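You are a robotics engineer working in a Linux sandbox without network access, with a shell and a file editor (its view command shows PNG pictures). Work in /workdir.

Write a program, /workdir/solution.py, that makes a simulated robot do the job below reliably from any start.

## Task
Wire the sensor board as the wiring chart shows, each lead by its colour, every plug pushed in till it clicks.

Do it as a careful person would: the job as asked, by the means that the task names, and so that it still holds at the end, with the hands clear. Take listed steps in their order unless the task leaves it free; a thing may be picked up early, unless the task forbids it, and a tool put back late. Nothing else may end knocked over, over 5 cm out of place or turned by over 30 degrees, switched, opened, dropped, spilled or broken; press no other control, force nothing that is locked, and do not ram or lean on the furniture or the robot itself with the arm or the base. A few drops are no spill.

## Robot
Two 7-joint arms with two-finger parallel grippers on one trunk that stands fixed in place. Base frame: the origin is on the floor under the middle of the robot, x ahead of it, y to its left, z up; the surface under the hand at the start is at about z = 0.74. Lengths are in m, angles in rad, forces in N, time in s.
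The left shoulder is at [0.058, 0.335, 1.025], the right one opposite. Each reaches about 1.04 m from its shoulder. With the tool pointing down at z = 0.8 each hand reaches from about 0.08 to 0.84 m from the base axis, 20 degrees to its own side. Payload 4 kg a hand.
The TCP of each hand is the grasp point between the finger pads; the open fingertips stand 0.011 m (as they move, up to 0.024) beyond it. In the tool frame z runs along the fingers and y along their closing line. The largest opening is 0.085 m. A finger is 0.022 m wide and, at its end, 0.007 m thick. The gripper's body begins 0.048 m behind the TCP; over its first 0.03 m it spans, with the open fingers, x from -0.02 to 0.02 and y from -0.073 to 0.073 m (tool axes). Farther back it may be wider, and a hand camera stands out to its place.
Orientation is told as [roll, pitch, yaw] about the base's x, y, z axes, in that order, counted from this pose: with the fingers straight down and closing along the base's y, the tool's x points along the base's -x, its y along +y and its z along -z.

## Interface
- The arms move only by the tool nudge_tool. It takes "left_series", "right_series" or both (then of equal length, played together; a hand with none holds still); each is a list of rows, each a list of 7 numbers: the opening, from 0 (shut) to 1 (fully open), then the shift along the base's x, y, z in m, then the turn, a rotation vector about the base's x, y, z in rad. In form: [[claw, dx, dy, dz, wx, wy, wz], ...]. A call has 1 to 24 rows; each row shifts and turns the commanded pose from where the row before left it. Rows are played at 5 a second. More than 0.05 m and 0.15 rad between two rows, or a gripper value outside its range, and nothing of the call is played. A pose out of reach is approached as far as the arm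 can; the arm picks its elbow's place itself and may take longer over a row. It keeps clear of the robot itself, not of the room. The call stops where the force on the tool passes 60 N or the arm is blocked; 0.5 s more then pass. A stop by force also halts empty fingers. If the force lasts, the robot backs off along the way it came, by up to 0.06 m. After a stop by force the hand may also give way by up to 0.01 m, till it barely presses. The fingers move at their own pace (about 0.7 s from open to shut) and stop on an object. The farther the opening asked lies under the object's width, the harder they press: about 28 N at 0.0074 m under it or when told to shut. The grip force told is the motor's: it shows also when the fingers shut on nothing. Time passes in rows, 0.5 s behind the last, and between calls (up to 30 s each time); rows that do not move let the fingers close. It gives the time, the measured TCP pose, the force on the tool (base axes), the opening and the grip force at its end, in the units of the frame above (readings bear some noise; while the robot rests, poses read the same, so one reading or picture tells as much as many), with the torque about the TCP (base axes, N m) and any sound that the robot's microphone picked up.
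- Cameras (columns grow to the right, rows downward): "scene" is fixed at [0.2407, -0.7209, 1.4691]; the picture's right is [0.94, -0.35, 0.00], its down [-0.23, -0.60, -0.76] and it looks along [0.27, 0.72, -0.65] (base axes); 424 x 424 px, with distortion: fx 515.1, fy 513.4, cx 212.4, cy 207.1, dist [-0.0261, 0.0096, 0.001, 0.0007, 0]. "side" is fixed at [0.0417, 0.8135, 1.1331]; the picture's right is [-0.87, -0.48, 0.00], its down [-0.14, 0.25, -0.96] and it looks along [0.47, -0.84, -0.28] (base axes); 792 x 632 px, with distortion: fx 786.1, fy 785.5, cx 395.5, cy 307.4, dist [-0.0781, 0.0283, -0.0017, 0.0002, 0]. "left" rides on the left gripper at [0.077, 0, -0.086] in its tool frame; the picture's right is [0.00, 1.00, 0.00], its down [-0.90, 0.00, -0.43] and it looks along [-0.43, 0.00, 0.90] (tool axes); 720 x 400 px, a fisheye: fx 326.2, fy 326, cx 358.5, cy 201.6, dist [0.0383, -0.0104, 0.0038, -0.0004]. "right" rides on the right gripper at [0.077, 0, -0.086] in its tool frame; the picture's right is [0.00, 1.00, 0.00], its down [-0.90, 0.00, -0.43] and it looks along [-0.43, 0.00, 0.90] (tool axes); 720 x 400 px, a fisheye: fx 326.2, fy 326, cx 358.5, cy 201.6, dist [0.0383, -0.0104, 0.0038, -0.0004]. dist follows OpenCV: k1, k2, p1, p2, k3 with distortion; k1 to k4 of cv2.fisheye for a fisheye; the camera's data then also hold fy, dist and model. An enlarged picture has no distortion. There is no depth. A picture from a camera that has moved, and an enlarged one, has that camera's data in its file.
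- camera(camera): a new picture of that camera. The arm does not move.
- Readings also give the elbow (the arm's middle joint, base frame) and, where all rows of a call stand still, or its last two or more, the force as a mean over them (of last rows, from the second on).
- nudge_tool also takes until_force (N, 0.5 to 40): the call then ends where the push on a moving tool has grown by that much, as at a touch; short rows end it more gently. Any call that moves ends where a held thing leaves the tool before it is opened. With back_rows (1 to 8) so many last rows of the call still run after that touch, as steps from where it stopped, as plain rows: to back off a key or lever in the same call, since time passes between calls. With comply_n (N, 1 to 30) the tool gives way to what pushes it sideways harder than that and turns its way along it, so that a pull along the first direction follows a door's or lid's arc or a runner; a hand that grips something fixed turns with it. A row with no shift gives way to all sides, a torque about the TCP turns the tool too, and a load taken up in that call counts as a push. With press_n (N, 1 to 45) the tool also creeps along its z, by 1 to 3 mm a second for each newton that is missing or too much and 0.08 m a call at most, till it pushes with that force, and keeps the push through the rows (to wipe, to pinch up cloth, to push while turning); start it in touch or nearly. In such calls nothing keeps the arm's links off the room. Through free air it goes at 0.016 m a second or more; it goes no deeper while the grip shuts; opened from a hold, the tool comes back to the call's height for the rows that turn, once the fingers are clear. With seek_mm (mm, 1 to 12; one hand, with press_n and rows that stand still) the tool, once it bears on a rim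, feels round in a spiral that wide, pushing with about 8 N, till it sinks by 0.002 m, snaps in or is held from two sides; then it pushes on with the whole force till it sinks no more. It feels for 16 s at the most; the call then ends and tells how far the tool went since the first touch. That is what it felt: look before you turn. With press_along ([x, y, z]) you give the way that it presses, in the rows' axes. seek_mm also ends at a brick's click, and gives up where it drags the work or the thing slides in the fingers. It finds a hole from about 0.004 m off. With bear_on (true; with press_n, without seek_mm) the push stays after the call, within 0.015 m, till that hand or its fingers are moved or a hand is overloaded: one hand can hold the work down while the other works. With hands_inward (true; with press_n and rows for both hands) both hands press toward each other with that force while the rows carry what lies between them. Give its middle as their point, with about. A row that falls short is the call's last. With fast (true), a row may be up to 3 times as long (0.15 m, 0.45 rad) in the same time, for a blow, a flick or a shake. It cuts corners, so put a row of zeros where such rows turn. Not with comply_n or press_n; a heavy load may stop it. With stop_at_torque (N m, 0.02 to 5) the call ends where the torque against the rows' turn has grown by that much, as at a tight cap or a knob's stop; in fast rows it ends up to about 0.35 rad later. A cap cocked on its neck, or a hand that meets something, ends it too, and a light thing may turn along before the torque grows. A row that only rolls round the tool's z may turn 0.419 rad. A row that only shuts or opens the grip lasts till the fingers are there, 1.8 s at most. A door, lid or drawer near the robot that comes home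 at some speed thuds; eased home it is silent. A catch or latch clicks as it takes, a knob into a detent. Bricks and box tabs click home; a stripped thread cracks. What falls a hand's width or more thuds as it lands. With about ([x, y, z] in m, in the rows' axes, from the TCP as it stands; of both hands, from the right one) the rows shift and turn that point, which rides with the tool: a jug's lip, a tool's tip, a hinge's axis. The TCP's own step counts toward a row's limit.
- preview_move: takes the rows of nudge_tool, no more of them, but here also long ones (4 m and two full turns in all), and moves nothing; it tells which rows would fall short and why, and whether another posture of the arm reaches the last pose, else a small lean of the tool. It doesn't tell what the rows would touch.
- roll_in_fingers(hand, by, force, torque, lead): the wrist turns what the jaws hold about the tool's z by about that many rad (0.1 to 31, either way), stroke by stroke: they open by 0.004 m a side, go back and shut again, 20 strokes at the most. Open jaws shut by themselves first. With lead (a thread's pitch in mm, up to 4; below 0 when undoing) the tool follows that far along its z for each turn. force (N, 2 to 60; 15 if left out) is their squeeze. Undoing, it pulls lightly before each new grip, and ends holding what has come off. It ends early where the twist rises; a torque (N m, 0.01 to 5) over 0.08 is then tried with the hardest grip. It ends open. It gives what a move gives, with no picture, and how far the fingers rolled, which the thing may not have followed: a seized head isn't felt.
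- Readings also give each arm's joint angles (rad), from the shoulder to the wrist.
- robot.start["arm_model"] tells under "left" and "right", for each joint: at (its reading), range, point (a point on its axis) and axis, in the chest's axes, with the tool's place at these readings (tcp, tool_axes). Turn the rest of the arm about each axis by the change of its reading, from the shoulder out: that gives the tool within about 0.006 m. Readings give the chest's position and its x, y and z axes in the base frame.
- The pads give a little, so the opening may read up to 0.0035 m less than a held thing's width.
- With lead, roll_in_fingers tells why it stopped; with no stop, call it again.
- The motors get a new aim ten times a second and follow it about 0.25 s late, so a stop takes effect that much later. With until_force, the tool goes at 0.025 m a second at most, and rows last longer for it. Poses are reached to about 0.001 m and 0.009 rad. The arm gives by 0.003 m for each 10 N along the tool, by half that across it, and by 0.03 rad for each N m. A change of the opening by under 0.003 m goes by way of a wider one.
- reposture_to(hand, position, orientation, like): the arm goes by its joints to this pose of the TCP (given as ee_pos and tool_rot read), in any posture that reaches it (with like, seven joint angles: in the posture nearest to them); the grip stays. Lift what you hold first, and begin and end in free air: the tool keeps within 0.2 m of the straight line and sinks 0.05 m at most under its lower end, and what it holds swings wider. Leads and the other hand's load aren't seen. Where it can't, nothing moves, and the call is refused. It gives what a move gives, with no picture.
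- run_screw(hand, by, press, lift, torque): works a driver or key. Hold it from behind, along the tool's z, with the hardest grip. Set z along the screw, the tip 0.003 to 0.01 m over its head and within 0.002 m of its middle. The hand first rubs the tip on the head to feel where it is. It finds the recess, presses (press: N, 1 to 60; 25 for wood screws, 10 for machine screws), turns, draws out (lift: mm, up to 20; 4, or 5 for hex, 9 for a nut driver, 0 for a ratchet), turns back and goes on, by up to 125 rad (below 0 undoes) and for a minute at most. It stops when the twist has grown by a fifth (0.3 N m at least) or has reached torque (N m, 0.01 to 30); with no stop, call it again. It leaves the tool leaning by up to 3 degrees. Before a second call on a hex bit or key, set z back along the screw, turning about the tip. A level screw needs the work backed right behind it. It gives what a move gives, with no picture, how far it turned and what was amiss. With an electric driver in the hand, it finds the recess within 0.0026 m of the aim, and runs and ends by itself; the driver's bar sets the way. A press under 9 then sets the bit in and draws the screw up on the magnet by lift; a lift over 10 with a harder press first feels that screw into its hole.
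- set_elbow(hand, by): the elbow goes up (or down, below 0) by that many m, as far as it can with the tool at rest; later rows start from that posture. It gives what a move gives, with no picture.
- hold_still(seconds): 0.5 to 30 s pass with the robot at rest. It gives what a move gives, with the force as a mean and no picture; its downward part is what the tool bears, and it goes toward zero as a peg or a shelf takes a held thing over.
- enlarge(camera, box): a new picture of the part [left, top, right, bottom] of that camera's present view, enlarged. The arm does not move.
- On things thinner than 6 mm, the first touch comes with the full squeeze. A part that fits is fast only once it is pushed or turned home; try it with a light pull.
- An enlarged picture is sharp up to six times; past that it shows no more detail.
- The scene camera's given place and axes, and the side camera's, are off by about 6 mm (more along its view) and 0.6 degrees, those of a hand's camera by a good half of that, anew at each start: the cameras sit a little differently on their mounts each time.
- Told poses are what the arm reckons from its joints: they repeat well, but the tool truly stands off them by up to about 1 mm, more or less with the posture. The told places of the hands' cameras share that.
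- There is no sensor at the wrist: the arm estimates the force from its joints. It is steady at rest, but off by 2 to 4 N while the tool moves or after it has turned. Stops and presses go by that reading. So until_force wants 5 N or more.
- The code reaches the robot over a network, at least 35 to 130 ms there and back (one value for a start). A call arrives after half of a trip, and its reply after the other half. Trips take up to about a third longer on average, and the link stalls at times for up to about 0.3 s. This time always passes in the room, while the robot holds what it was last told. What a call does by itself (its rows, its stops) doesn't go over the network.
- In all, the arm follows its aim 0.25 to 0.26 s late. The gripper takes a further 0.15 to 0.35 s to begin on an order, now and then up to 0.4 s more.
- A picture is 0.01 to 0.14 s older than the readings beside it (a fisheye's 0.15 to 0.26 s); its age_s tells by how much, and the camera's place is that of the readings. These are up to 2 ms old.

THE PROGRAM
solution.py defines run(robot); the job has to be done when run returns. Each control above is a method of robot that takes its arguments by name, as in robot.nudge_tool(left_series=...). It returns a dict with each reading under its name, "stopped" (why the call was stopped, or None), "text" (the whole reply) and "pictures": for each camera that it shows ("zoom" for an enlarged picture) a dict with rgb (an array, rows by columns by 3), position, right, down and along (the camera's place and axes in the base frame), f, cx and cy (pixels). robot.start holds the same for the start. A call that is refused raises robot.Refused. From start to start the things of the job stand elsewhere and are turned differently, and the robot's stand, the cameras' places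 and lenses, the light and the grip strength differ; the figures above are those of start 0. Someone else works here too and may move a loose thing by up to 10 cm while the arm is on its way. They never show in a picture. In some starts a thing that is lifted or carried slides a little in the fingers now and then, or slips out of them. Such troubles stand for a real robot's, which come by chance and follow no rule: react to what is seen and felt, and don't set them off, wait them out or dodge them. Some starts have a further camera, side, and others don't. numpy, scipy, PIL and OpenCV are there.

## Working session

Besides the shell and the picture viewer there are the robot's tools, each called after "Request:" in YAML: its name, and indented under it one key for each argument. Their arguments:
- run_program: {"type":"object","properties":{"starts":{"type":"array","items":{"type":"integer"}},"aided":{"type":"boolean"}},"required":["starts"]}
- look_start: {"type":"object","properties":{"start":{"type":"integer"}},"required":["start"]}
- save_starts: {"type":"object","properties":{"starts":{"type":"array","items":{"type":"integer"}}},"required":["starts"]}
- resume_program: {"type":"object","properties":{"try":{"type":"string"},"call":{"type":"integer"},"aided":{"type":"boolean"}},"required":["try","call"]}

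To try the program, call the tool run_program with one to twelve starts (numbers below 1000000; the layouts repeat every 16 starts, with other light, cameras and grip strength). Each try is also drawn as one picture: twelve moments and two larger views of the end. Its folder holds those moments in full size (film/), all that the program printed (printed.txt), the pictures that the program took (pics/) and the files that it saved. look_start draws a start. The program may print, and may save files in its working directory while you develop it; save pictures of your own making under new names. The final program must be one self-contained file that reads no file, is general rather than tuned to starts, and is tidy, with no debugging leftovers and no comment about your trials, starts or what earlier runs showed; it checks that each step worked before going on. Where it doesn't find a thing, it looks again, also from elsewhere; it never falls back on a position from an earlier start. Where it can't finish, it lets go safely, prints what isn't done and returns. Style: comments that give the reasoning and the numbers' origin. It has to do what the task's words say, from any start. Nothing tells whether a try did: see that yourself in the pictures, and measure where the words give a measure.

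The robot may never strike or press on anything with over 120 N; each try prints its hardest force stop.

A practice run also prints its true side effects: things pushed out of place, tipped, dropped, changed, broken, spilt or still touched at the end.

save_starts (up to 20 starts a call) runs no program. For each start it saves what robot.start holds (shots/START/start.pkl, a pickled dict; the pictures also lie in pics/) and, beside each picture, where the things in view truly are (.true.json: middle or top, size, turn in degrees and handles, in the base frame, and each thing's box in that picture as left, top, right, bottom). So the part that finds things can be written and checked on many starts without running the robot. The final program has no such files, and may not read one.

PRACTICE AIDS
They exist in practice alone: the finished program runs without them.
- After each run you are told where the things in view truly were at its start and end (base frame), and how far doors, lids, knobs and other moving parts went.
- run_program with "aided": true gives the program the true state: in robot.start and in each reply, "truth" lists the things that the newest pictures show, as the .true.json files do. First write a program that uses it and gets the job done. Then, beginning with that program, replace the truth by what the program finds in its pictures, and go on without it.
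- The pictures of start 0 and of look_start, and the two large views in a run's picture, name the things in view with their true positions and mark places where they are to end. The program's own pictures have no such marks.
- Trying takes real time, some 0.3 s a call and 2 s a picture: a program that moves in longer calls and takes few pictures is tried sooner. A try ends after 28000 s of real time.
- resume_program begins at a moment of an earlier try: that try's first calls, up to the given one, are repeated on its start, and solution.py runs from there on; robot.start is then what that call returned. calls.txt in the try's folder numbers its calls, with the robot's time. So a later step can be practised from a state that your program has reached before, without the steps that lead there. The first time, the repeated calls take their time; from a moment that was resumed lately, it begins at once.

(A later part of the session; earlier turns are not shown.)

```bash
cd /workdir && cat src/d_plug.py src/e_arms.py
```

```text
# ---------------------------------------------------------------- plugs

def plug_template():
    """Patches of a lying plug as (distance from the tip, sideways) and their
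    weights: body, boot, then collar and flanks, which lack the colour."""
    patches = ((np.linspace(0.026, 0.041, 6), (-0.005, -0.002, 0.002, 0.005), 0.6),
               (np.linspace(0.046, 0.062, 6), (-0.001, 0.001), 0.25),
               (np.linspace(0.012, 0.018, 3), (-0.004, 0, 0.004), -0.3),
               (np.linspace(0.026, 0.041, 4), (-0.0115, 0.0115), -0.25),
               (np.linspace(0.051, 0.058, 3), (-0.0075, 0.0075), -0.15))
    points = [grid(along, across) for along, across, _ in patches]
    return np.vstack(points), np.concatenate([np.full(len(p), w / len(p)) for p, (_, _, w) in zip(points, patches)])


def find_plugs(view, hue, area, z=LYING_Z):
    """Loose plugs of one colour on the rectified area (1 mm a pixel), best first.
    The body is three times as thick as the cable; the dark nose gives the sense."""
    area = area + (z - area[0, 0, 2]) * UP
    mask = view.mask(hue)
    thick = cv2.filter2D(view.sample(mask, area), -1, disc(13) / disc(13).sum())
    peaks = np.argwhere((thick == ndimage.maximum_filter(thick, 13)) & (thick > 0.55))
    peaks = sorted(peaks, key=lambda p: -thick[tuple(p)])
    template, weights = plug_template()
    nose = grid(np.linspace(0.002, 0.008, 4), (-0.002, 0, 0.002))
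    dark = np.clip((0.7 - view.value) / 0.25, 0, 1) * (1 - mask)
    poses = grid(np.radians(np.arange(0, 360, 6)), np.arange(0.024, 0.043, 0.002), np.arange(-0.003, 0.0031, 0.0015))
    axis = np.c_[np.cos(poses[:, 0]), np.sin(poses[:, 0]), np.zeros(len(poses))]
    left = np.cross(UP, axis)
    found, tried = [], []
    for peak in peaks:
        middle = area[tuple(peak)]
        if len(tried) == 12 or any(np.linalg.norm(middle - t) < 0.008 for t in tried):
            continue
        tried.append(middle)
        tips = middle + poses[:, 1:2] * axis + poses[:, 2:] * left

        def seen(image, patch):
            return view.sample(image, tips[:, None] - patch[:, :1] * axis[:, None] + patch[:, 1:] * left[:, None])

        score = seen(mask, template) @ weights + 0.3 * seen(dark, nose).mean(1)
        best = score.argmax()
        found.append(Plug(tips[best], axis[best], score[best] / 1.15))
    plugs = []
    for plug in sorted(found, key=lambda p: -p.score):
        if plug.score > 0.62 and all(np.linalg.norm(body_of(plug) - body_of(p)) > 0.012 for p in plugs):
            plugs.append(plug)
    return plugs


def body_of(plug):
    return plug.tip - 0.033 * plug.axis


def outline(view, tip, axis):
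    """The coloured part's outline as this camera sees it: points in the plug's
    frame, and their outward normals in the picture."""
    turn = np.linspace(0, 2 * np.pi, 48, endpoint=False)
    stations = PLUG_PROFILE + ((PLUG_LENGTH, CABLE_RADIUS + 0.0003), (0.07, CABLE_RADIUS + 0.0003))
    rings = [np.c_[np.full(48, -s), r * np.cos(turn), r * np.sin(turn)] for s, r in stations]
    pieces = []
    for ring_pair in list(zip(rings[:3], rings[1:4])) + [rings[4:]]:
        local = np.vstack(ring_pair)
        pixels = view.project(tip + local @ frame(axis)).astype(np.float32)
        hull = cv2.convexHull(pixels, returnPoints=False).ravel()
        pieces.append((local[hull], pixels[hull]))
    points, normals = [], []
    for index, (local, pixels) in enumerate(pieces[:3]):
        others = [p for i, (_, p) in enumerate(pieces) if i != index]
        for a in range(len(local)):
            edge = pixels[a] - pixels[a - 1]
            normal = np.array([edge[1], -edge[0]]) / max(np.linalg.norm(edge), 1e-6)
            normal *= np.sign(normal @ (pixels[a] - pixels.mean(0)))
            count = max(1, round(np.linalg.norm(local[a] - local[a - 1]) / 0.001))
            for share in (np.arange(count) + 0.5) / count:
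                beyond = tuple(map(float, pixels[a - 1] + share * edge + 0.3 * normal))
                if all(cv2.pointPolygonTest(other, beyond, False) < 0 for other in others):
                    points.append(local[a - 1] + share * (local[a] - local[a - 1]))
                    normals.append(normal)
    return np.array(points), np.array(normals)


def fit_plug(view, hue, guess, slack, start=None, search=0.004, half_width=1.0):
    """The pose whose outline meets the colour's edges in an enlarged picture
    taken from behind. slack is the guess's doubt: along, sideways, up, yaw and
    pitch; the search begins that many (start) off it. Edges more than half_width
    beside the axis are left out. The score is the share of the outline that
    found its edge."""
    tint = cv2.GaussianBlur(view.tint(hue), (0, 0), 1.0)
    axes, middle = frame(guess.axis), body_of(guess)
    per_metre = view.focal[0] / np.linalg.norm(middle - view.origin)
    # A sixth unknown is how far the colour bleeds over its edge in this picture.
    slack = np.r_[slack, BLEED_SLACK]

    def pose(x):
        axis = heading(x[3], x[4]) @ axes
        return middle + x[:3] @ axes + 0.033 * axis, axis

    def seen(x, local):
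        tip, axis = pose(x)
        return view.project(tip + local @ frame(axis))

    x, score = np.zeros(6) if start is None else np.r_[start, 0.0], 0.0
    for reach in (search, 0.6 * search, 0.0015, 0.001, 0.0007):
        local, normals = outline(view, *pose(x))
        keep = np.abs(local[:, 1]) < half_width
        local, normals = local[keep], normals[keep]
        pixels = seen(x, local)
        steps = np.linspace(-1, 1, 41) * reach * per_metre
        line = pixels[:, None] + steps[:, None] * normals[:, None]
        gap = max(1.5, 0.2 * reach * per_metre) * normals[:, None]
        drop = sample_pixels(tint, line - gap) - sample_pixels(tint, line + gap)
        # Near the strongest drop the response is flat, so take its middle.
        near = np.abs(steps - steps[drop.argmax(1)][:, None]) <= np.linalg.norm(gap[0])
        weight = np.clip(drop - 0.6 * drop.max(1, keepdims=True), 1e-9, None) * near
        edge = (weight @ steps) / weight.sum(1)
        sure = np.clip(drop.max(1) / 0.2 - 0.25, 0, 1)

        def misses(x):
            return (np.sum((seen(x, local) - pixels) * normals, 1) - edge) / per_metre + BLEED + x[5]

        # Neighbouring points err together, so each counts as if 0.5 mm in doubt.
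        x = x + slack * least_squares(lambda d: np.r_[sure * misses(x + slack * d) / 0.0005, x / slack + d],
                                      np.zeros(6), loss="soft_l1", f_scale=FS, max_nfev=20).x
        score = np.mean((sure > 0.5) & (np.abs(misses(x)) < 0.0005))
    return Plug(*pose(x), score)


BLEED, BLEED_SLACK, FS = 0.0, 0.0001, 0.6


def fit_held_plug(view, hue, guess, slack=(0.003, 0.0005, 0.001, 0.02, 0.06), half_width=0.0058):
    """As fit_plug, for a plug between the pads. They fix it sideways, but it may
    have slid along itself or tipped, so the best overlap is searched first. The
    pads mirror the colour, so the edges next to them are left out."""
    inside = grid(np.linspace(0.024, 0.042, 7), (-0.005, 0, 0.005), (0.005,))
    inside = np.vstack([inside, grid(np.linspace(0.047, 0.054, 4), (-0.002, 0.002), (0.0,))])
    outside = np.vstack([grid((0.013, 0.016, 0.019), (-0.003, 0, 0.003), (0.007,)),
                         grid((0.053, 0.056, 0.059), (-0.0056, 0.0056), (0.0,))])
    mask, axes = view.mask(hue), frame(guess.axis)

    def overlap(slide, pitch):
        axis = heading(0.0, pitch) @ axes
        tip = body_of(guess) + slide * guess.axis + 0.033 * axis
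        filled, spilled = (view.sample(mask, tip + (p * [-1, 1, 1]) @ frame(axis)).mean() for p in (inside, outside))
        return filled - 0.7 * spilled - 0.1 * abs(pitch) - 2 * abs(slide)

    slide, pitch = max(grid(np.arange(-0.02, 0.0201, 0.001), np.arange(-0.6, 0.61, 0.1)), key=lambda x: overlap(*x))
    return fit_plug(view, hue, guess, slack, [slide, 0, 0, 0, pitch], 0.0025, half_width)

# ---------------------------------------------------------------- arms

# With the wrist as it starts, its last joint is at its limit when the hand
# faces the board. The flipped wrist (joints 5 and 7 half a turn on, joint 6
# mirrored, elbow outward) leaves nearly half a turn free each way. The flip is
# made with the hand tilted almost into line with the forearm, where it is short.
FLIP_PLACE = np.array([0.47, 0.33, 1.05])
FLIP_TILT = 0.8
FLIPPED = [-1.7, 0.42, -2.07, 2.31, -1.83, -0.57, -1.27]
PARK_PLACE = np.array([0.32, 0.56, 1.1])
SHOULDER = np.array([0.058, 0.335, 1.025])
WRIST_BEHIND_TCP = 0.31


def mirrored(point, hand):
    return point * [1, SIDE[hand], 1]


def tool_rot(yaw, tilt=0.0, roll=0.0):
    """The hand faces yaw, with its camera behind; tilt swings the fingers forward."""
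    return Rotation.from_euler("ZXY", [yaw, roll, -tilt]).as_matrix() @ TOOL_DOWN


def tool_angles(hand, rot):
    """Yaw, tilt and roll. Yaw is counted so that no turn passes the wrist's
    stop, which lies where the hand faces its own elbow."""
    yaw, roll, pitch = Rotation.from_matrix(rot @ TOOL_DOWN).as_euler("ZXY")
    forearm = -0.7 * SIDE[hand]
    return np.array([forearm + wrap(yaw - forearm), -pitch, roll])


def stretch(hand, pose):
    """Shoulder to wrist; the arm's two links allow 0.24 to 0.735 m."""
    tcp, rot = pose
    return np.linalg.norm(tcp - WRIST_BEHIND_TCP * rot[:, 2] - mirrored(SHOULDER, hand))


def raised(pose, by):
    return pose[0] + by * UP, pose[1]


def camera_pose(place, rot):
    return place - rot @ CAMERA_IN_TOOL, rot


class Arms:
    """Moves by poses, (TCP, rotation), and pictures with corrected cameras."""

    def __init__(self, robot):
        self.robot = robot
        self.state = robot.start
        self.opening = {hand: MAX_OPENING for hand in HANDS}
        self.grey, self.offset = {}, {}

    def pose(self, hand):
        rot = Rotation.from_euler("xyz", self.state[hand + "_tool_rot"]).as_matrix() @ TOOL_DOWN
        return np.array(self.state[hand + "_ee_pos"]), rot

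    def width(self, hand):
        return self.state[hand + "_opening"]

    def force(self, hand):
        return np.array(self.state[hand + "_ft_force"])

    def clicked(self):
        heard = [line for line in self.state["text"].splitlines() if line.startswith("heard")]
        return any(sound in line for line in heard for sound in ("snap", "click"))

    def _rows(self, hand, poses, step, turn):
        rows, (tcp, rot) = [], self.pose(hand)
        for goal, goal_rot in poses:
            start, end = tool_angles(hand, rot), tool_angles(hand, goal_rot)
            count = int(max(np.linalg.norm(goal - tcp) / step, np.abs(end - start).sum() / turn)) + 1
            shift = (goal - tcp) / count
            for angles in np.linspace(start, end, count + 1)[1:]:
                after = tool_rot(*angles)
                rows.append([self.opening[hand] / MAX_OPENING, *map(float, shift),
                             *map(float, Rotation.from_matrix(after @ rot.T).as_rotvec())])
                rot = after
            tcp = goal
        return rows

    def play(self, hand, rows, **options):
        self.state = self.robot.nudge_tool(**{hand + "_series": rows}, **options)

    def move(self, hand, *poses, opening=None, step=0.045, turn=0.145, settle=False):
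        """Through the poses in straight lines. A picture is up to 0.26 s older than
        its readings and the arm lags as much, so settle waits two rows more."""
        if opening is not None:
            self.opening[hand] = opening
        rows = self._rows(hand, poses, step, turn) + [self._still(hand)] * (2 if settle else 0)
        for first in range(0, len(rows), 24):
            self.play(hand, rows[first:first + 24])
            if self.state["stopped"]:
                raise Setback(f"the {hand} hand was stopped: {self.state['stopped']}")
        (tcp, rot), (goal, goal_rot) = self.pose(hand), poses[-1]
        if np.linalg.norm(tcp - goal) > 0.006 or Rotation.from_matrix(rot @ goal_rot.T).magnitude() > 0.06:
            raise Setback(f"the {hand} hand fell short of its goal")

    def _still(self, hand):
        return [self.opening[hand] / MAX_OPENING] + [0.0] * 6

    def feel(self, hand, shift, force, step=0.004):
        """A slow straight move that ends when the push has grown by that force."""
        tcp, rot = self.pose(hand)
        self.play(hand, self._rows(hand, [(tcp + shift, rot)], step, 1.0), until_force=force)
        return bool(self.state["stopped"])

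    def grip(self, hand, opening):
        self.opening[hand] = opening
        self.play(hand, [self._still(hand)] * 2)

    def can_reach(self, hand, *poses):
        try:
            reply = self.robot.preview_move(**{hand + "_series": self._rows(hand, poses, 1.0, 1.5)})
        except self.robot.Refused:
            return False
        return "would fall short" not in reply["text"]

    def flip(self, hand):
        """Into the flipped posture, unless shoulder and wrist are still in it."""
        for further in (0.0, 0.1, -0.1):
            joints = self.state[hand + "_joint angles"]
            if joints[1] > 0 > joints[5]:
                return
            self.move(hand, (mirrored(FLIP_PLACE, hand), tool_rot(0.0, FLIP_TILT + further)))
            try:
                self.state = self.robot.reposture_to(hand=hand, position=self.state[hand + "_ee_pos"],
                                                     orientation=self.state[hand + "_tool_rot"], like=FLIPPED)
            except self.robot.Refused as refusal:
                print(f"The {hand} wrist did not flip: {refusal}.")

    def park(self, hand):
        park = mirrored(PARK_PLACE, hand)
        if np.linalg.norm(self.pose(hand)[0] - park) > 0.02:
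            self.move(hand, (park, tool_rot(0.0)), opening=MAX_OPENING)

    def calibrate(self, hand, picture):
        self.grey[hand] = table_grey(picture)
        self.offset[hand], quality = camera_offset(View(picture, self.grey[hand]), *self.pose(hand), self.width(hand))
        # Pads that are found score 0.7 or more, on any background.
        return quality > 0.62

    def view(self, hand, picture):
        return View(picture, self.grey[hand], self.pose(hand)[1] @ self.offset[hand])

    def look(self, hand):
        return self.view(hand, self.robot.camera(camera=hand)["pictures"][hand])

    def zoom(self, hand, point, size):
        """An enlarged picture, size pixels of the fisheye's wide, round a point."""
        tcp, rot = self.pose(hand)
        first = self.robot.start["pictures"][hand]
        first_rot = Rotation.from_euler("xyz", self.robot.start[hand + "_tool_rot"]).as_matrix() @ TOOL_DOWN
        # Carry the point back to where the camera stood for its first picture.
        local = (point - tcp) @ rot - self.offset[hand]
        pixel = View(first, self.grey[hand]).project(self.robot.start[hand + "_ee_pos"] + first_rot @ local)
        left, top = np.clip(pixel - size / 2, 0, np.array(first["rgb"].shape[1::-1]) - size).astype(int).tolist()
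        reply = self.robot.enlarge(camera=hand, box=[left, top, left + size, top + size])
        return self.view(hand, reply["pictures"]["zoom"])
```

```bash
cd /workdir && cat src/f_job.py; cat dev/build.sh dev/hook.py dev/off.py dev/pics.py dev/tr.py
```

```text
# ---------------------------------------------------------------- the job

# The fingers lean forward by 11 degrees: that keeps the gripper's body 9 mm or
# more off the devices and the beacon's lamp when the plug is home.
TILT = 0.19
# The pads' middle takes the plug 34 mm behind its tip, on the coloured body.
GRIP_AT = 0.034
# With nearly shut fingers the tips end 23.5 mm beyond the TCP.
FINGERTIP = 0.0235
GRIP_OPENING = 0.027

Lead = namedtuple("Lead", "name hue sockets")


def other(hand):
    return HANDS[1 - HANDS.index(hand)]


def grip_pose(point, yaw, tilt, gap):
    """The pads' middle line runs through the point, and the lowest corner of the
    fingertips ends gap below it."""
    rot = tool_rot(yaw, tilt)
    lowest = FINGERTIP * np.cos(tilt) + FINGER_HALF_WIDTH * np.sin(tilt)
    return point - (lowest - gap) / np.cos(tilt) * rot[:, 2], rot


def plug_grip(plug):
    # The tips stay 2 mm over the table, which is 5.5 mm under the plug's axis.
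    return grip_pose(plug.tip - GRIP_AT * plug.axis, yaw_of(plug.axis), TILT, PLUG_RADIUS - 0.002)


def into_tool(plug, pose):
    tcp, rot = pose
    return Plug((plug.tip - tcp) @ rot, plug.axis @ rot, plug.score)


def out_of_tool(held, pose):
    tcp, rot = pose
    return Plug(tcp + rot @ held.tip, rot @ held.axis, held.score)


def holding_pose(held, tip, yaw, roll=0.0):
    """The pose that puts the held plug level, facing yaw, with its tip there."""
    rot = tool_rot(yaw, TILT, roll)
    rot = Rotation.align_vectors([heading(yaw)], [rot @ held.axis])[0].as_matrix() @ rot
    return tip - rot @ held.tip, rot


class Job:
    def __init__(self, robot):
        self.arms = Arms(robot)
        self.board = None
        self.leads = []
        self.sockets = {}
        self.plugged = set()
        self.held = {}

    # ---- finding the board and reading the chart

    def prepare(self):
        arms = self.arms
        start = arms.robot.start["pictures"]
        good = {hand: arms.calibrate(hand, start[hand]) for hand in HANDS}
        blocks = [find_block(arms.view(hand, start[hand])) for hand in HANDS]
        for hand in HANDS:
            if not good[hand]:
                arms.move(hand, (mirrored(FLIP_PLACE, hand), tool_rot(0.0)), settle=True)
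                if not arms.calibrate(hand, arms.robot.camera(camera=hand)["pictures"][hand]):
                    raise GiveUp(f"the {hand} camera does not show its fingers clearly")
            arms.flip(hand)
        return [b for b in blocks if b is not None]

    def look_at_face(self, hand, board, left, front=0.19, height=0.17):
        """The camera looks down on the sockets at about 45 degrees, clear of the fingers."""
        arms = self.arms
        arms.park(other(hand))
        place = board.point(front, left, SOCKET_Z + height)
        arms.move(hand, camera_pose(place, tool_rot(board.yaw, 0.42)), opening=MAX_OPENING, settle=True)

    def find_ports(self, guesses):
        arms = self.arms
        for attempt in range(4):
            if attempt >= len(guesses):
                hand = HANDS[attempt % 2]
                arms.park(other(hand))
                arms.move(hand, (mirrored(np.array([0.46, 0.08, 1.08]), hand), tool_rot(0.0, 0.15)), settle=True)
                guess = find_block(arms.look(hand))
            else:
                guess = guesses[attempt]
            if guess is None:
                continue
            # The yellow patch's middle lies some 15 mm behind the front face.
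            board = Board(guess - [0.015, 0, 0], 0.0)
            hand = HANDS[(int(guess[1] < 0) + attempt) % 2]
            self.look_at_face(hand, board, 0.0)
            view = arms.look(hand)
            ports = pick_ports(sockets_in_view(view, board, 0.0, 0.16, 0.045))
            if ports is not None:
                board = Board.through(ports, ports.mean(0))
                ports = pick_ports(sockets_in_view(view, board, 0.0, 0.11, 0.008))
            if ports is not None:
                self.board = Board.through(ports, ports.mean(0))
                return ports, hand
        raise GiveUp("the junction block's ports were not found")

    def find_chart(self, hand):
        arms, board = self.arms, self.board
        for left, front, z in ((0.0, 0.14, 1.19), (0.1, 0.18, 1.22), (-0.1, 0.18, 1.22), (0.0, 0.1, 1.15)):
            arms.park(other(hand))
            pose = camera_pose(board.point(front, left, z), tool_rot(board.yaw, 0.72))
            if arms.can_reach(hand, pose):
                arms.move(hand, pose, settle=True)
                rows = read_chart(arms.zoom(hand, board.point(-0.25, 0.0, TABLE_Z + 0.19), 400), board)
                if rows:
                    return rows
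            hand = other(hand)
        raise GiveUp("the wiring chart could not be read")

    def find_devices(self, first_hand, front, height):
        """The devices' sockets and labels; each hand looks along its side of the rail."""
        arms, board = self.arms, self.board
        sockets, labels = [], []
        for hand in (first_hand, other(first_hand)):
            # The rail carries devices from 0.15 to 0.42 m on both sides of the block.
            left = 0.29 * SIDE[hand]
            self.look_at_face(hand, board, left, front, height)
            view = arms.zoom(hand, board.point(0, left, SOCKET_Z + 0.01), 390)
            for socket in sockets_in_view(view, board, left, 0.16, 0.012):
                label = read_label(view, board, socket)
                if label is not None:
                    sockets.append(socket)
                    labels.append(label)
        return sockets, labels

    def survey(self):
        ports, hand = self.find_ports(self.prepare())
        rows = self.find_chart(hand)
        for front, height in ((0.2, 0.17), (0.23, 0.15), (0.2, 0.21)):
            devices, labels = self.find_devices(hand, front, height)
            order = match_names([name for _, _, name in rows], labels)
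            if order is not None:
                break
        else:
            raise GiveUp("the devices on the chart were not all found on the rail")
        # The whole row of sockets gives the board's direction better than the block.
        board = self.board = Board.through(np.vstack([ports, devices]), ports.mean(0))
        for (port, hue, _), device in zip(rows, order):
            # The ports are numbered from the left, as printed on the block.
            ends = {f"port {port + 1}": ports[port], f"the device for port {port + 1}": devices[device]}
            self.sockets.update({name: board.point(0, board.leftward(p), SOCKET_Z) for name, p in ends.items()})
            self.leads.append(Lead(f"lead {port + 1}", hue, tuple(ends)))
            print(f"Chart: the lead of hue {hue:.0f} joins port {port + 1} to the device "
                  f"{board.leftward(devices[device]):+.3f} m left of the block.")

    # ---- looking over the table

    def overview(self):
        """One picture from each hand, from 0.39 m over its half of the table."""
        arms, board = self.arms, self.board
        views = []
        for hand in sorted(HANDS, key=lambda h: SIDE[h] * arms.pose(h)[0][1]):
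            place = board.point(0.265, 0.19 * SIDE[hand], TABLE_Z + 0.39)
            arms.flip(hand)
            arms.move(hand, camera_pose(place, tool_rot(board.yaw)), opening=MAX_OPENING, settle=True)
            views.append(arms.look(hand))
        return views

    def loose_plugs(self, views):
        board, plugs = self.board, {}
        for lead in self.leads:
            found = []
            for view in views:
                # Beyond 50 degrees to the side a plug is too distorted to tell.
                reach = 1.2 * (view.origin[2] - TABLE_Z)
                corner = board.point(0.42, board.leftward(view.origin) + reach, LYING_Z)
                area = sheet(corner, -board.left, board.inward, 2 * reach, 0.405, 0.001)
                for plug in find_plugs(view, lead.hue, area):
                    found.append((plug.score - 0.3 * abs(board.leftward(plug.tip) - board.leftward(view.origin)), plug))
            kept = []
            for _, plug in sorted(found, key=lambda f: -f[0]):
                seated = any(np.linalg.norm(body_of(plug) - self.sockets[s]) < 0.05 for s in self.plugged & set(lead.sockets))
                if not seated and all(np.linalg.norm(body_of(plug) - body_of(p)) > 0.014 for p in kept):
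                    kept.append(plug)
            plugs[lead] = kept[:len(set(lead.sockets) - self.plugged)]
        return plugs

    # ---- choosing what to do next

    def roll_for(self, hand, held, socket):
        """The plug is round, so the hand may lean about it toward its own
        shoulder; this brings far sockets within a comfortable 0.68 m."""
        for roll in np.arange(0, 0.41, 0.1) * -SIDE[hand]:
            if stretch(hand, holding_pose(held, socket, self.board.yaw, roll)) < 0.68:
                break
        return roll

    def strain(self, hand, pose):
        """0 for an easy pose; grows as the arm nears its reach or its wrist's stop."""
        length = stretch(hand, pose)
        bearing = yaw_of(pose[0] - mirrored(SHOULDER, hand))
        twist = abs(tool_angles(hand, pose[1])[0] - bearing)
        return max(0, length - 0.64) * 12 + max(0, 0.33 - length) * 12 + max(0, twist - 2.3) * 1.5

    def options(self, plugs):
        board, options = self.board, []
        for lead, loose in plugs.items():
            free = [s for s in lead.sockets if s not in self.plugged]
            for plug in loose:
                grip = plug_grip(plug)
                held = into_tool(plug, grip)
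                for name in free:
                    socket = self.sockets[name]
                    # A lead that is begun comes first; then those nearest the
                    # board, since the plugged cables will come to lie there.
                    cost = 10 * np.mean([board.front(body_of(p)) for p in loose]) - 3 * (len(free) == 1)
                    cost += 3 * board.front(body_of(plug))
                    if len(loose) == 2:
                        # The plug on the lead's left goes to the left socket, or the cable crosses itself.
                        twin = loose[1] if plug is loose[0] else loose[0]
                        on_left = (plug.tip - twin.tip) @ frame(plug.axis)[1] > 0
                        cost += 0.6 * (on_left != (name == max(free, key=lambda s: board.leftward(self.sockets[s]))))
                    for hand in HANDS:
                        home = holding_pose(held, socket, board.yaw, self.roll_for(hand, held, socket))
                        if max(stretch(hand, grip), stretch(hand, home)) < 0.725:
                            strain = self.strain(hand, grip) + self.strain(hand, home)
                            options.append((cost + strain + 0.2 * stretch(hand, home), lead, plug, name, hand))
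        return [option[1:] for option in sorted(options, key=lambda o: o[0])]

    def way_to_socket(self, hand, held, start, socket):
        """From the grip to 60 mm before the socket and 15 mm over it, where the
        camera sees the socket beyond the plug's nose."""
        board, roll = self.board, self.roll_for(hand, held, socket)
        over = holding_pose(held, socket - 0.075 * board.inward + 0.045 * UP, board.yaw, roll)
        before = holding_pose(held, socket - 0.06 * board.inward + 0.015 * UP, board.yaw, roll)
        return [raised(start, 0.085), over, before]

    def feasible(self, hand, plug, socket):
        grip = plug_grip(plug)
        held = into_tool(plug, grip)
        home = holding_pose(held, socket + 0.025 * self.board.inward, self.board.yaw, self.roll_for(hand, held, socket))
        return self.arms.can_reach(hand, raised(grip, 0.13), grip, *self.way_to_socket(hand, held, grip, socket), home)

    # ---- one plug

    def close_look(self, hand, lead, plug):
        """Hover 55 mm over the grip and measure the plug where it lies now."""
        arms = self.arms
        grip = plug_grip(plug)
        arms.move(hand, raised(grip, 0.13), raised(grip, 0.055), opening=GRIP_OPENING, settle=True)
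        view = arms.zoom(hand, body_of(plug), 220)
        area = sheet(body_of(plug) - [0.04, 0.04, 0], [1, 0, 0], [0, 1, 0], 0.08, 0.08, 0.001)
        near = [p for p in find_plugs(view, lead.hue, area) if p.axis @ plug.axis > 0.8]
        if not near:
            raise Setback(f"a plug of {lead.name} is not where it was seen")
        rough = min(near, key=lambda p: np.linalg.norm(body_of(p) - body_of(plug)))
        fine = fit_plug(view, lead.hue, rough, np.array([0.005, 0.004, 0.002, 0.2, 0.06]))
        if fine.score < 0.55:
            raise Setback(f"a plug of {lead.name} is not clear to see")
        return fine, view

    def measure_held(self, hand, lead, view):
        pose = self.arms.pose(hand)
        if self.arms.width(hand) < 0.011:
            raise Setback(f"the plug of {lead.name} is not in the fingers")
        plug = fit_held_plug(view, lead.hue, out_of_tool(self.held[hand], pose))
        if plug.score < 0.5:
            raise Setback(f"the plug of {lead.name} does not sit squarely in the fingers")
        self.held[hand] = into_tool(plug, pose)
        return self.held[hand]

    def pick(self, hand, lead, plug):
        arms = self.arms
        plug, view = self.close_look(hand, lead, plug)
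        grip = plug_grip(plug)
        arms.move(hand, raised(grip, 0.025), step=0.02)
        if arms.feel(hand, grip[0] - arms.pose(hand)[0], 12.0, 0.005):
            raise Setback(f"the fingers met something beside the plug of {lead.name}")
        arms.grip(hand, 0.0)
        self.held[hand] = into_tool(plug, arms.pose(hand))
        if not 0.011 < arms.width(hand) < 0.0165:
            raise Setback(f"the fingers shut to {arms.width(hand):.4f} m, which is not one plug")

    def insert(self, hand, lead, name):
        arms, board, socket = self.arms, self.board, self.sockets[name]
        way = self.way_to_socket(hand, self.held[hand], arms.pose(hand), socket)
        arms.move(hand, *way, step=0.028, turn=0.12, settle=True)
        for attempt in range(3):
            middle = out_of_tool(self.held[hand], arms.pose(hand)).tip - 0.012 * board.inward
            view = arms.zoom(hand, middle, 150)
            held = self.measure_held(hand, lead, view)
            seen = find_sockets(view, board, socket, 0.005, 0.005)
            aim = seen[0][0] if seen else socket
            roll = self.roll_for(hand, held, socket)

            def at(front, up=0.0):
                return holding_pose(held, aim - front * board.inward + up * UP, board.yaw, roll)

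            arms.move(hand, at(0.02, 0.012), at(0.005), step=0.012)
            arms.feel(hand, at(-0.028)[0] - arms.pose(hand)[0], 22.0)
            depth = -board.front(out_of_tool(held, arms.pose(hand)).tip)
            if arms.clicked():
                self.plugged.add(name)
                self.let_go(hand)
                print(f"{lead.name}: clicked into {name}.")
                return
            arms.move(hand, at(0.02), at(0.06, 0.015), step=0.012, settle=True)
        raise Setback(f"the plug of {lead.name} did not click into {name}")

    def let_go(self, hand):
        """Open by 5 mm a side, which keeps 7 mm off the next port's plug, and draw up."""
        arms = self.arms
        arms.grip(hand, 0.025)
        self.held.pop(hand, None)
        tcp, rot = arms.pose(hand)
        clear = tcp - 0.05 * rot[:, 2]
        arms.move(hand, (clear, rot), (clear - 0.02 * self.board.inward + 0.07 * UP, rot), step=0.025)

    def recover(self, hand):
        arms = self.arms
        tcp, rot = arms.pose(hand)
        if hand in self.held and arms.width(hand) > 0.003 and tcp[2] > TABLE_Z + 0.045:
            tcp = tcp - max(0, 0.14 - self.board.front(tcp)) * self.board.inward
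            rot = tool_rot(tool_angles(hand, rot)[0], TILT)
            arms.move(hand, (tcp, rot), (np.r_[tcp[:2], TABLE_Z + 0.035], rot), step=0.02)
        if tcp[2] < TABLE_Z + 0.15:
            self.let_go(hand)

    def step(self):
        plugs = self.loose_plugs(self.overview())
        for lead, plug, name, hand in self.options(plugs)[:8]:
            self.arms.park(other(hand))
            if self.feasible(hand, plug, self.sockets[name]):
                try:
                    self.pick(hand, lead, plug)
                    self.insert(hand, lead, name)
                except Setback as setback:
                    print(f"Setback: {setback}.")
                    self.recover(hand)
                return
        raise GiveUp("no plug is in reach")

    def wire(self):
        for _ in range(16):
            if len(self.plugged) == len(self.sockets):
                break
            self.step()
        self.overview()


def run(robot):
    job = Job(robot)
    try:
        job.survey()
        job.wire()
    except (GiveUp, Setback, robot.Refused) as trouble:
        print(f"Stopped: {trouble}.")
    missing = [name for name in job.sockets if name not in job.plugged]
    print("Not done: " + ", ".join(missing) if missing or not job.sockets else "All leads are plugged in.")
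#!/bin/bash
# build.sh [dev]: concatenates src into solution.py; with "dev" appends the trace hook
cd /workdir
cat src/[a-z]_*.py > tmp/sol.py
cp tmp/sol.py solution.py
if [ "$1" = dev ]; then cat dev/hook.py >> solution.py; fi
python3 -m py_compile solution.py


# ==== DEV HOOK (not in the final file) ====
import time as _t, pickle as _pk, traceback as _tb
_LOG=[]; _N=[0]; _OUT=open('trace.txt','w'); _T0=_t.time()
def _f(x):
    if isinstance(x,Plug): return f"Plug(tip {np.round(x.tip,4).tolist()} yaw {np.degrees(yaw_of(x.axis)):.0f} pitch {np.degrees(np.arcsin(x.axis[2])):.1f} sc {x.score:.2f})"
    if isinstance(x,Lead): return x.name
    if isinstance(x,View): return 'V'
    if isinstance(x,np.ndarray): return str(np.round(x,4).tolist()) if x.size<20 else f'arr{x.shape}'
    if isinstance(x,(list,tuple)): return '['+', '.join(_f(y) for y in x)+']'
    if isinstance(x,dict): return '{'+', '.join(_f(k)+': '+_f(v) for k,v in x.items())+'}'
    if isinstance(x,(float,np.floating)): return f'{x:.4g}'
    return str(x)[:60]
def _w(*a): print(*a,file=_OUT,flush=True)
class _Spy:
    def __init__(s,r): s._r=r; s.start=r.start; s.Refused=r.Refused; _LOG.append(('start',{},s._strip(r.start)))
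    def _strip(s,rep):
        return {k:({c:{a:b for a,b in p.items() if a!='rgb'} for c,p in v.items()} if k=='pictures' else v) for k,v in rep.items()}
    def __getattr__(s,name):
        def call(**kw):
            try: rep=getattr(s._r,name)(**kw)
            except s.Refused as e:
                _N[0]+=1; _w(_N[0],name,'REFUSED',e); raise
            _N[0]+=1; _LOG.append((name,kw,s._strip(rep)))
            h=kw.get('hand') or kw.get('camera') or ('left' if 'left_series' in kw else 'right')
            ex=[l[:150] for l in rep['text'].split('\n') if not l.startswith(('time','left_','right_','chest','taken')) and 'joints allow' not in l and 'its own' not in l]
            if h+'_ee_pos' in rep:
                _w(_N[0],name[:5],h[0],f"t{rep['time']:.0f}",rep[h+'_ee_pos'],np.round(rep[h+'_tool_rot'],2).tolist(),'F',rep[h+'_ft_force'],'op',rep[h+'_opening'],'q',np.round(rep[h+'_joint angles'],1).tolist(),*ex)
            else: _w(_N[0],name[:7],h[0],*ex)
            return rep
        return call
def _trace(owner,name,args=True):
    fn=getattr(owner,name) if not isinstance(owner,dict) else owner[name]
    def g(*a,**k):
        r=fn(*a,**k)
        _w('   >',name,_f([x for x in a if isinstance(x,(str,Lead))]) if args else '','=',_f(r)[:900]); return r
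    if isinstance(owner,dict): owner[name]=g
    else: setattr(owner,name,g)
for _n in ('camera_offset','fit_plug','match_names','pick_ports','find_block'): _trace(globals(),_n,False)
for _n in ('loose_plugs','measure_held','feasible','blocked','hooked_point','free_spot','seated','cable_grip'):
    if hasattr(Job,_n): _trace(Job,_n)
_fs=find_sockets
def find_sockets(view,board,around,hw,hh):
    r=_fs(view,board,around,hw,hh); _w('   > sockets',[(round(float(board.leftward(p)-board.leftward(around))*1000,1),round(float(p[2]-around[2])*1000,1),round(float(s),2)) for p,s in r]); return r
_print=print
def print(*a,**k):
    if 'file' not in k: _w('PRINT',*a)
    _print(*a,**k)
_run=run
def run(robot):
    try: _run(_Spy(robot))
    except Exception: _print(_tb.format_exc()); _w(_tb.format_exc())
    finally:
        _pk.dump(_LOG,open('log.pkl','wb')); _print('real s',round(_t.time()-_T0))
"""offline access to a run: views with corrected cameras"""
import sys, pickle, glob, numpy as np, cv2, json
sys.path[:0]=['/workdir/dev','/workdir/tmp']
from lib import loadpic, rpy
import sol as S
class Run:
    def __init__(s,folder):
        s.f=glob.glob(f'/workdir/runs/{folder}*')[0]; s.log=pickle.load(open(s.f+'/log.pkl','rb'))
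        st=s.log[0][2]; s.grey={}; s.off={}
        for h in S.HANDS:
            p=loadpic(f'{s.f}/pics/000_{h}.png'); s.grey[h]=S.table_grey(p)
            s.off[h],q=S.camera_offset(S.View(p,s.grey[h]),np.array(st[h+'_ee_pos']),rpy(st[h+'_tool_rot']),st[h+'_opening'])
        files=[x for x in sorted(glob.glob(s.f+'/pics/*.png')) if '/000_' not in x]
        pos={x:np.array(json.load(open(x[:-3]+'json'))['position']) for x in files}
        s.shots=[]; state=st; used=set()
        for n,(name,kw,rep) in enumerate(s.log):
            if 'left_ee_pos' in rep: state=rep
            if name in('camera','enlarge'):
                p=list(rep['pictures'].values())[0]; key=list(rep['pictures'])[0]
                c=[x for x in files if x not in used and x.endswith(key+'.png') and np.abs(pos[x]-p['position']).max()<2e-4]
                if c: used.add(c[0]); s.shots.append((n,kw['camera'],c[0],state))
    def pose(s,i):
        n,h,f,st=s.shots[i]; return np.array(st[h+'_ee_pos']),rpy(st[h+'_tool_rot'])
    def view(s,i):
        n,h,f,st=s.shots[i]
        return S.View(loadpic(f),s.grey[h],s.pose(i)[1]@s.off[h])
    def find(s,num):
        return [i for i,x in enumerate(s.shots) if x[2].split('/')[-1].startswith(f'{num:03d}_')][0]
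    def v(s,num): return s.view(s.find(num))
# pics.py run call... : montage of the pictures taken at these trace call numbers
import sys; sys.path.insert(0,'/workdir/dev')
from off import *
import subprocess
r=Run(sys.argv[1]); cols,w=sys.argv[2:4]
# trace numbers count refused calls too; log does not
nums=[int(l.split()[0]) for l in open(r.f+'/trace.txt') if l[0].isdigit() and l.split()[0].isdigit() and 'REFUSED' not in l]
m={nums[n-1]:f for n,h,f,_ in r.shots}
fs=[m[int(a)] for a in sys.argv[4:]]
print([f[-12:] for f in fs])
subprocess.run(['python3','/workdir/dev/m.py','/workdir/tmp/m.png',cols,w]+fs)
import sys,re,glob
f=glob.glob(f'/workdir/runs/{sys.argv[1]}*')[0]
a,b=(int(x) for x in sys.argv[2:4]) if len(sys.argv)>3 else (0,10**6)
full=len(sys.argv)>4; n=0
for l in open(f+'/trace.txt'):
    m=re.match(r'(\d+) ',l)
    if m: n=int(m.group(1))
    if not a<=n<=b: continue
    l=l.rstrip()
    if not full: l=re.sub(r' q \[[^\]]*\]','',l)
    l=l.replace('the force on the tool changed by as much as was asked','FORCE').replace('; the commanded pose','|').split('|')[0]
    l=l.replace('Plug(tip ','P(').replace(', ',',').replace('pitch 0.0 ','').replace(',0.7475]',']').replace('0.','.')
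    if 'preview' in l and 'every row' in l or 'feasible' in l and 'True' in l: continue
    print(l[:420])
```

View /workdir/start0/pics/000_side.png

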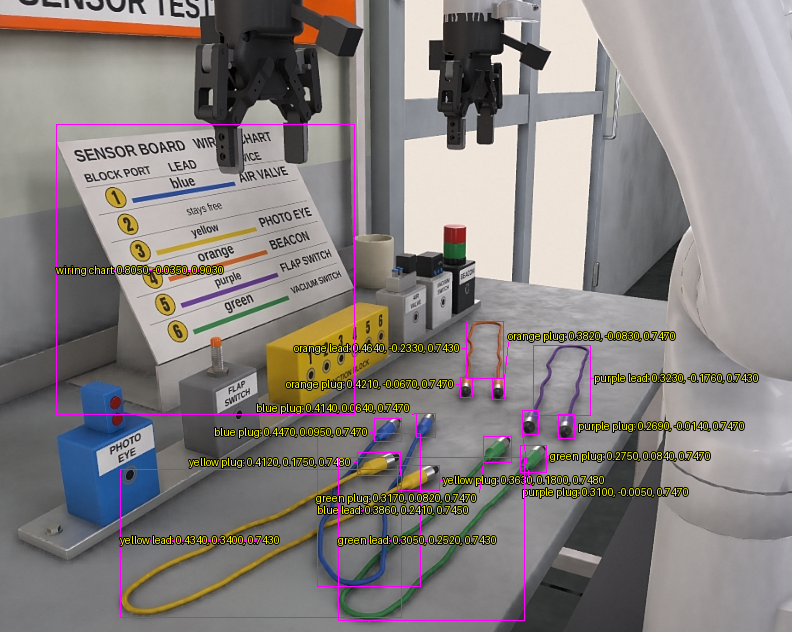

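```bash
cd /workdir && cat dev/lib.py dev/m.py dev/truth.py dev/kin.py; ls runs runs/008_start0 runs/008_start0/pics | head -90; ls tmp shots/0 shots/0/pics; nproc
```

```text
import numpy as np, cv2, json, pickle
from scipy.spatial.transform import Rotation as Rot
R0=np.diag([-1.,1,-1])
def rpy(r): return Rot.from_euler('xyz',r).as_matrix()@R0
def loadpic(path):
    d=json.load(open(path.replace('.png','.json')))
    d={k:(np.array(v) if isinstance(v,list) else v) for k,v in d.items()}
    d['rgb']=cv2.imread(path)[...,::-1].copy()
    return d
def axes(p): return np.array([p['right'],p['down'],p['along']])
def project(p,X):
    X=np.asarray(X,float); c=(X-p['position'])@axes(p).T
    fy=p.get('fy',p['f'])
    if p.get('model')=='fisheye':
        r=np.hypot(c[...,0],c[...,1]); th=np.arctan2(r,c[...,2]); k=p['dist']
        td=th*(1+k[0]*th**2+k[1]*th**4+k[2]*th**6+k[3]*th**8); s=td/np.maximum(r,1e-9)
        x,y=c[...,0]*s,c[...,1]*s
    else:
        x,y=c[...,0]/c[...,2],c[...,1]/c[...,2]
        if 'dist' in p:
            k1,k2,p1,p2,k3=p['dist']; r2=x*x+y*y; g=1+k1*r2+k2*r2**2+k3*r2**3
            x,y=x*g+2*p1*x*y+p2*(r2+2*x*x), y*g+p1*(r2+2*y*y)+2*p2*x*y
    return np.stack([x*p['f']+p['cx'],y*fy+p['cy']],-1)
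def rays(p,uv):
    uv=np.asarray(uv,float); fy=p.get('fy',p['f'])
    x=(uv[...,0]-p['cx'])/p['f']; y=(uv[...,1]-p['cy'])/fy
    if p.get('model')=='fisheye':
        td=np.hypot(x,y); th=td.copy(); k=p['dist']
        for _ in range(8): th=td/(1+k[0]*th**2+k[1]*th**4+k[2]*th**6+k[3]*th**8)
        s=np.sin(th)/np.maximum(td,1e-9); c=np.stack([x*s,y*s,np.cos(th)],-1)
    else:
        if 'dist' in p:
            q=cv2.undistortPoints(np.stack([x,y],-1).reshape(-1,1,2),np.eye(3),np.array(p['dist'])).reshape(uv.shape); x,y=q[...,0],q[...,1]
        c=np.stack([x,y,np.ones_like(x)],-1); c/=np.linalg.norm(c,axis=-1,keepdims=True)
    return c@axes(p)
def tri(obs):
    A=np.zeros((3,3)); b=np.zeros(3)
    for p,uv in obs:
        d=rays(p,uv); M=np.eye(3)-np.outer(d,d); A+=M; b+=M@p['position']
    return np.linalg.solve(A,b)
def ortho(p,o,u,v,nu,nv,res):
    g=np.asarray(o)+np.arange(nu)[None,:,None]*res*np.asarray(u)+np.arange(nv)[:,None,None]*res*np.asarray(v)
    m=project(p,g).astype(np.float32)
    return cv2.remap(p['rgb'],m[...,0],m[...,1],cv2.INTER_CUBIC)
def start(i): return pickle.load(open(f'/workdir/shots/{i}/start.pkl','rb'))
import sys, cv2, numpy as np
# usage: m.py out cols width files...
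out,cols,w=sys.argv[1],int(sys.argv[2]),int(sys.argv[3])
ims=[]
for f in sys.argv[4:]:
    im=cv2.imread(f)
    im=cv2.resize(im,(w,int(round(im.shape[0]*w/im.shape[1]))),interpolation=cv2.INTER_AREA if im.shape[1]>w else cv2.INTER_CUBIC)
    cv2.putText(im,f.split('/')[-1][:-4],(4,16),0,0.5,(0,255,255),1,cv2.LINE_AA)
    ims.append(im)
rows=[]
for i in range(0,len(ims),cols):
    r=ims[i:i+cols]; h=max(x.shape[0] for x in r)
    r=[np.pad(x,((0,h-x.shape[0]),(0,0),(0,0))) for x in r]
    r=np.hstack(r); rows.append(np.pad(r,((0,0),(0,cols*w-r.shape[1]),(0,0))))
cv2.imwrite(out,np.vstack(rows))
import json, glob
for i in range(16):
    seen={}
    for f in glob.glob(f'/workdir/shots/{i}/pics/*.true.json'):
        for t in json.load(open(f))['things']:
            seen[(t['name'],tuple(t['centre']))]=t
    print('--',i)
    out=[]
    for (n,c),t in sorted(seen.items()):
        if 'lead' in n: continue
        out.append(f"{n.split()[0][:3]} {c[0]:.3f},{c[1]:.3f},{c[2]:.3f} y{t['yaw']:.0f} t{t['tilt']}")
    print(' | '.join(out))
import sys; sys.path.insert(0,'/workdir/dev')
from lib import *
from scipy.optimize import least_squares
class Arm:
    def __init__(s,hand,st=None):
        st=st or start(0); m=st['arm_model'][hand]; s.m=m; s.at=np.array(m['at']); s.p=np.array(m['point']); s.a=np.array(m['axis']); s.c=np.array(st['chest position']); s.rng=np.array(m['range'])
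    def fk(s,q,links=False):
        R=np.eye(3); t=np.zeros(3); pts=[]
        for i in range(7):
            pts.append(R@s.p[i]+t+s.c)
            Q=Rot.from_rotvec(s.a[i]*(q[i]-s.at[i])).as_matrix(); t=t+R@(s.p[i]-Q@s.p[i]); R=R@Q
        tcp=R@s.m['tcp']+t+s.c; T=R@np.array(s.m['tool_axes']).T
        return (tcp,T,np.array(pts)) if links else (tcp,T)
    def ik(s,pos,rot,like):
        like=np.array(like,float)
        def f(q):
            p,T=s.fk(q); return np.r_[100*(p-pos),30*Rot.from_matrix(T@rot.T).as_rotvec(),0.02*(q-like)]
        r=least_squares(f,np.clip(like,s.rng[:,0]+1e-3,s.rng[:,1]-1e-3),bounds=(s.rng[:,0],s.rng[:,1])); return r.x,np.abs(r.fun[:6]).max()
runs:
002_start0
003_start0
004_start0
006_start0
007_start0
007_start10
007_start7
008_start0
009_start0

runs/008_start0:
calls.txt
film
film.png
log.pkl
pics
printed.txt
solution.py
trace.txt

runs/008_start0/pics:
000_left.json
000_left.png
000_right.json
000_right.png
000_scene.json
000_scene.png
000_side.json
000_side.png
010_left.json
010_left.png
013_zoom.json
013_zoom.png
016_zoom.json
016_zoom.png
020_zoom.json
020_zoom.png
022_right.json
022_right.png
025_left.json
025_left.png
030_zoom.json
030_zoom.png
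037_zoom.json
037_zoom.png
044_left.json
044_left.png
047_right.json
047_right.png
052_zoom.json
052_zoom.png
059_zoom.json
059_zoom.png
066_right.json
066_right.png
069_left.json
069_left.png
074_zoom.json
074_zoom.png
081_zoom.json
081_zoom.png
086_zoom.json
086_zoom.png
093_right.json
093_right.png
095_left.json
095_left.png
100_zoom.json
100_zoom.png
110_right.json
110_right.png
112_left.json
112_left.png
117_zoom.json
117_zoom.png
122_zoom.json
122_zoom.png
129_right.json
129_right.png
131_left.json
131_left.png
136_zoom.json
136_zoom.png
143_zoom.json
143_zoom.png
147_zoom.json
147_zoom.png
154_left.json
154_left.png
shots/0:
pics
start.pkl

shots/0/pics:
000_left.json
000_left.png
000_left.true.json
000_right.json
000_right.png
000_right.true.json
000_scene.json
000_scene.png
000_scene.true.json
000_side.json
000_side.png
000_side.true.json

tmp:
a.png
ba.pkl
ba.py
ba2.pkl
ba2.py
fing.py
m.png
side0.png
side1.png
side2.png
side3.png
sol.py
t.py
t1.py
t2.py
t3.py
t4.py
t5.py
t6.py
t7.py
2
```

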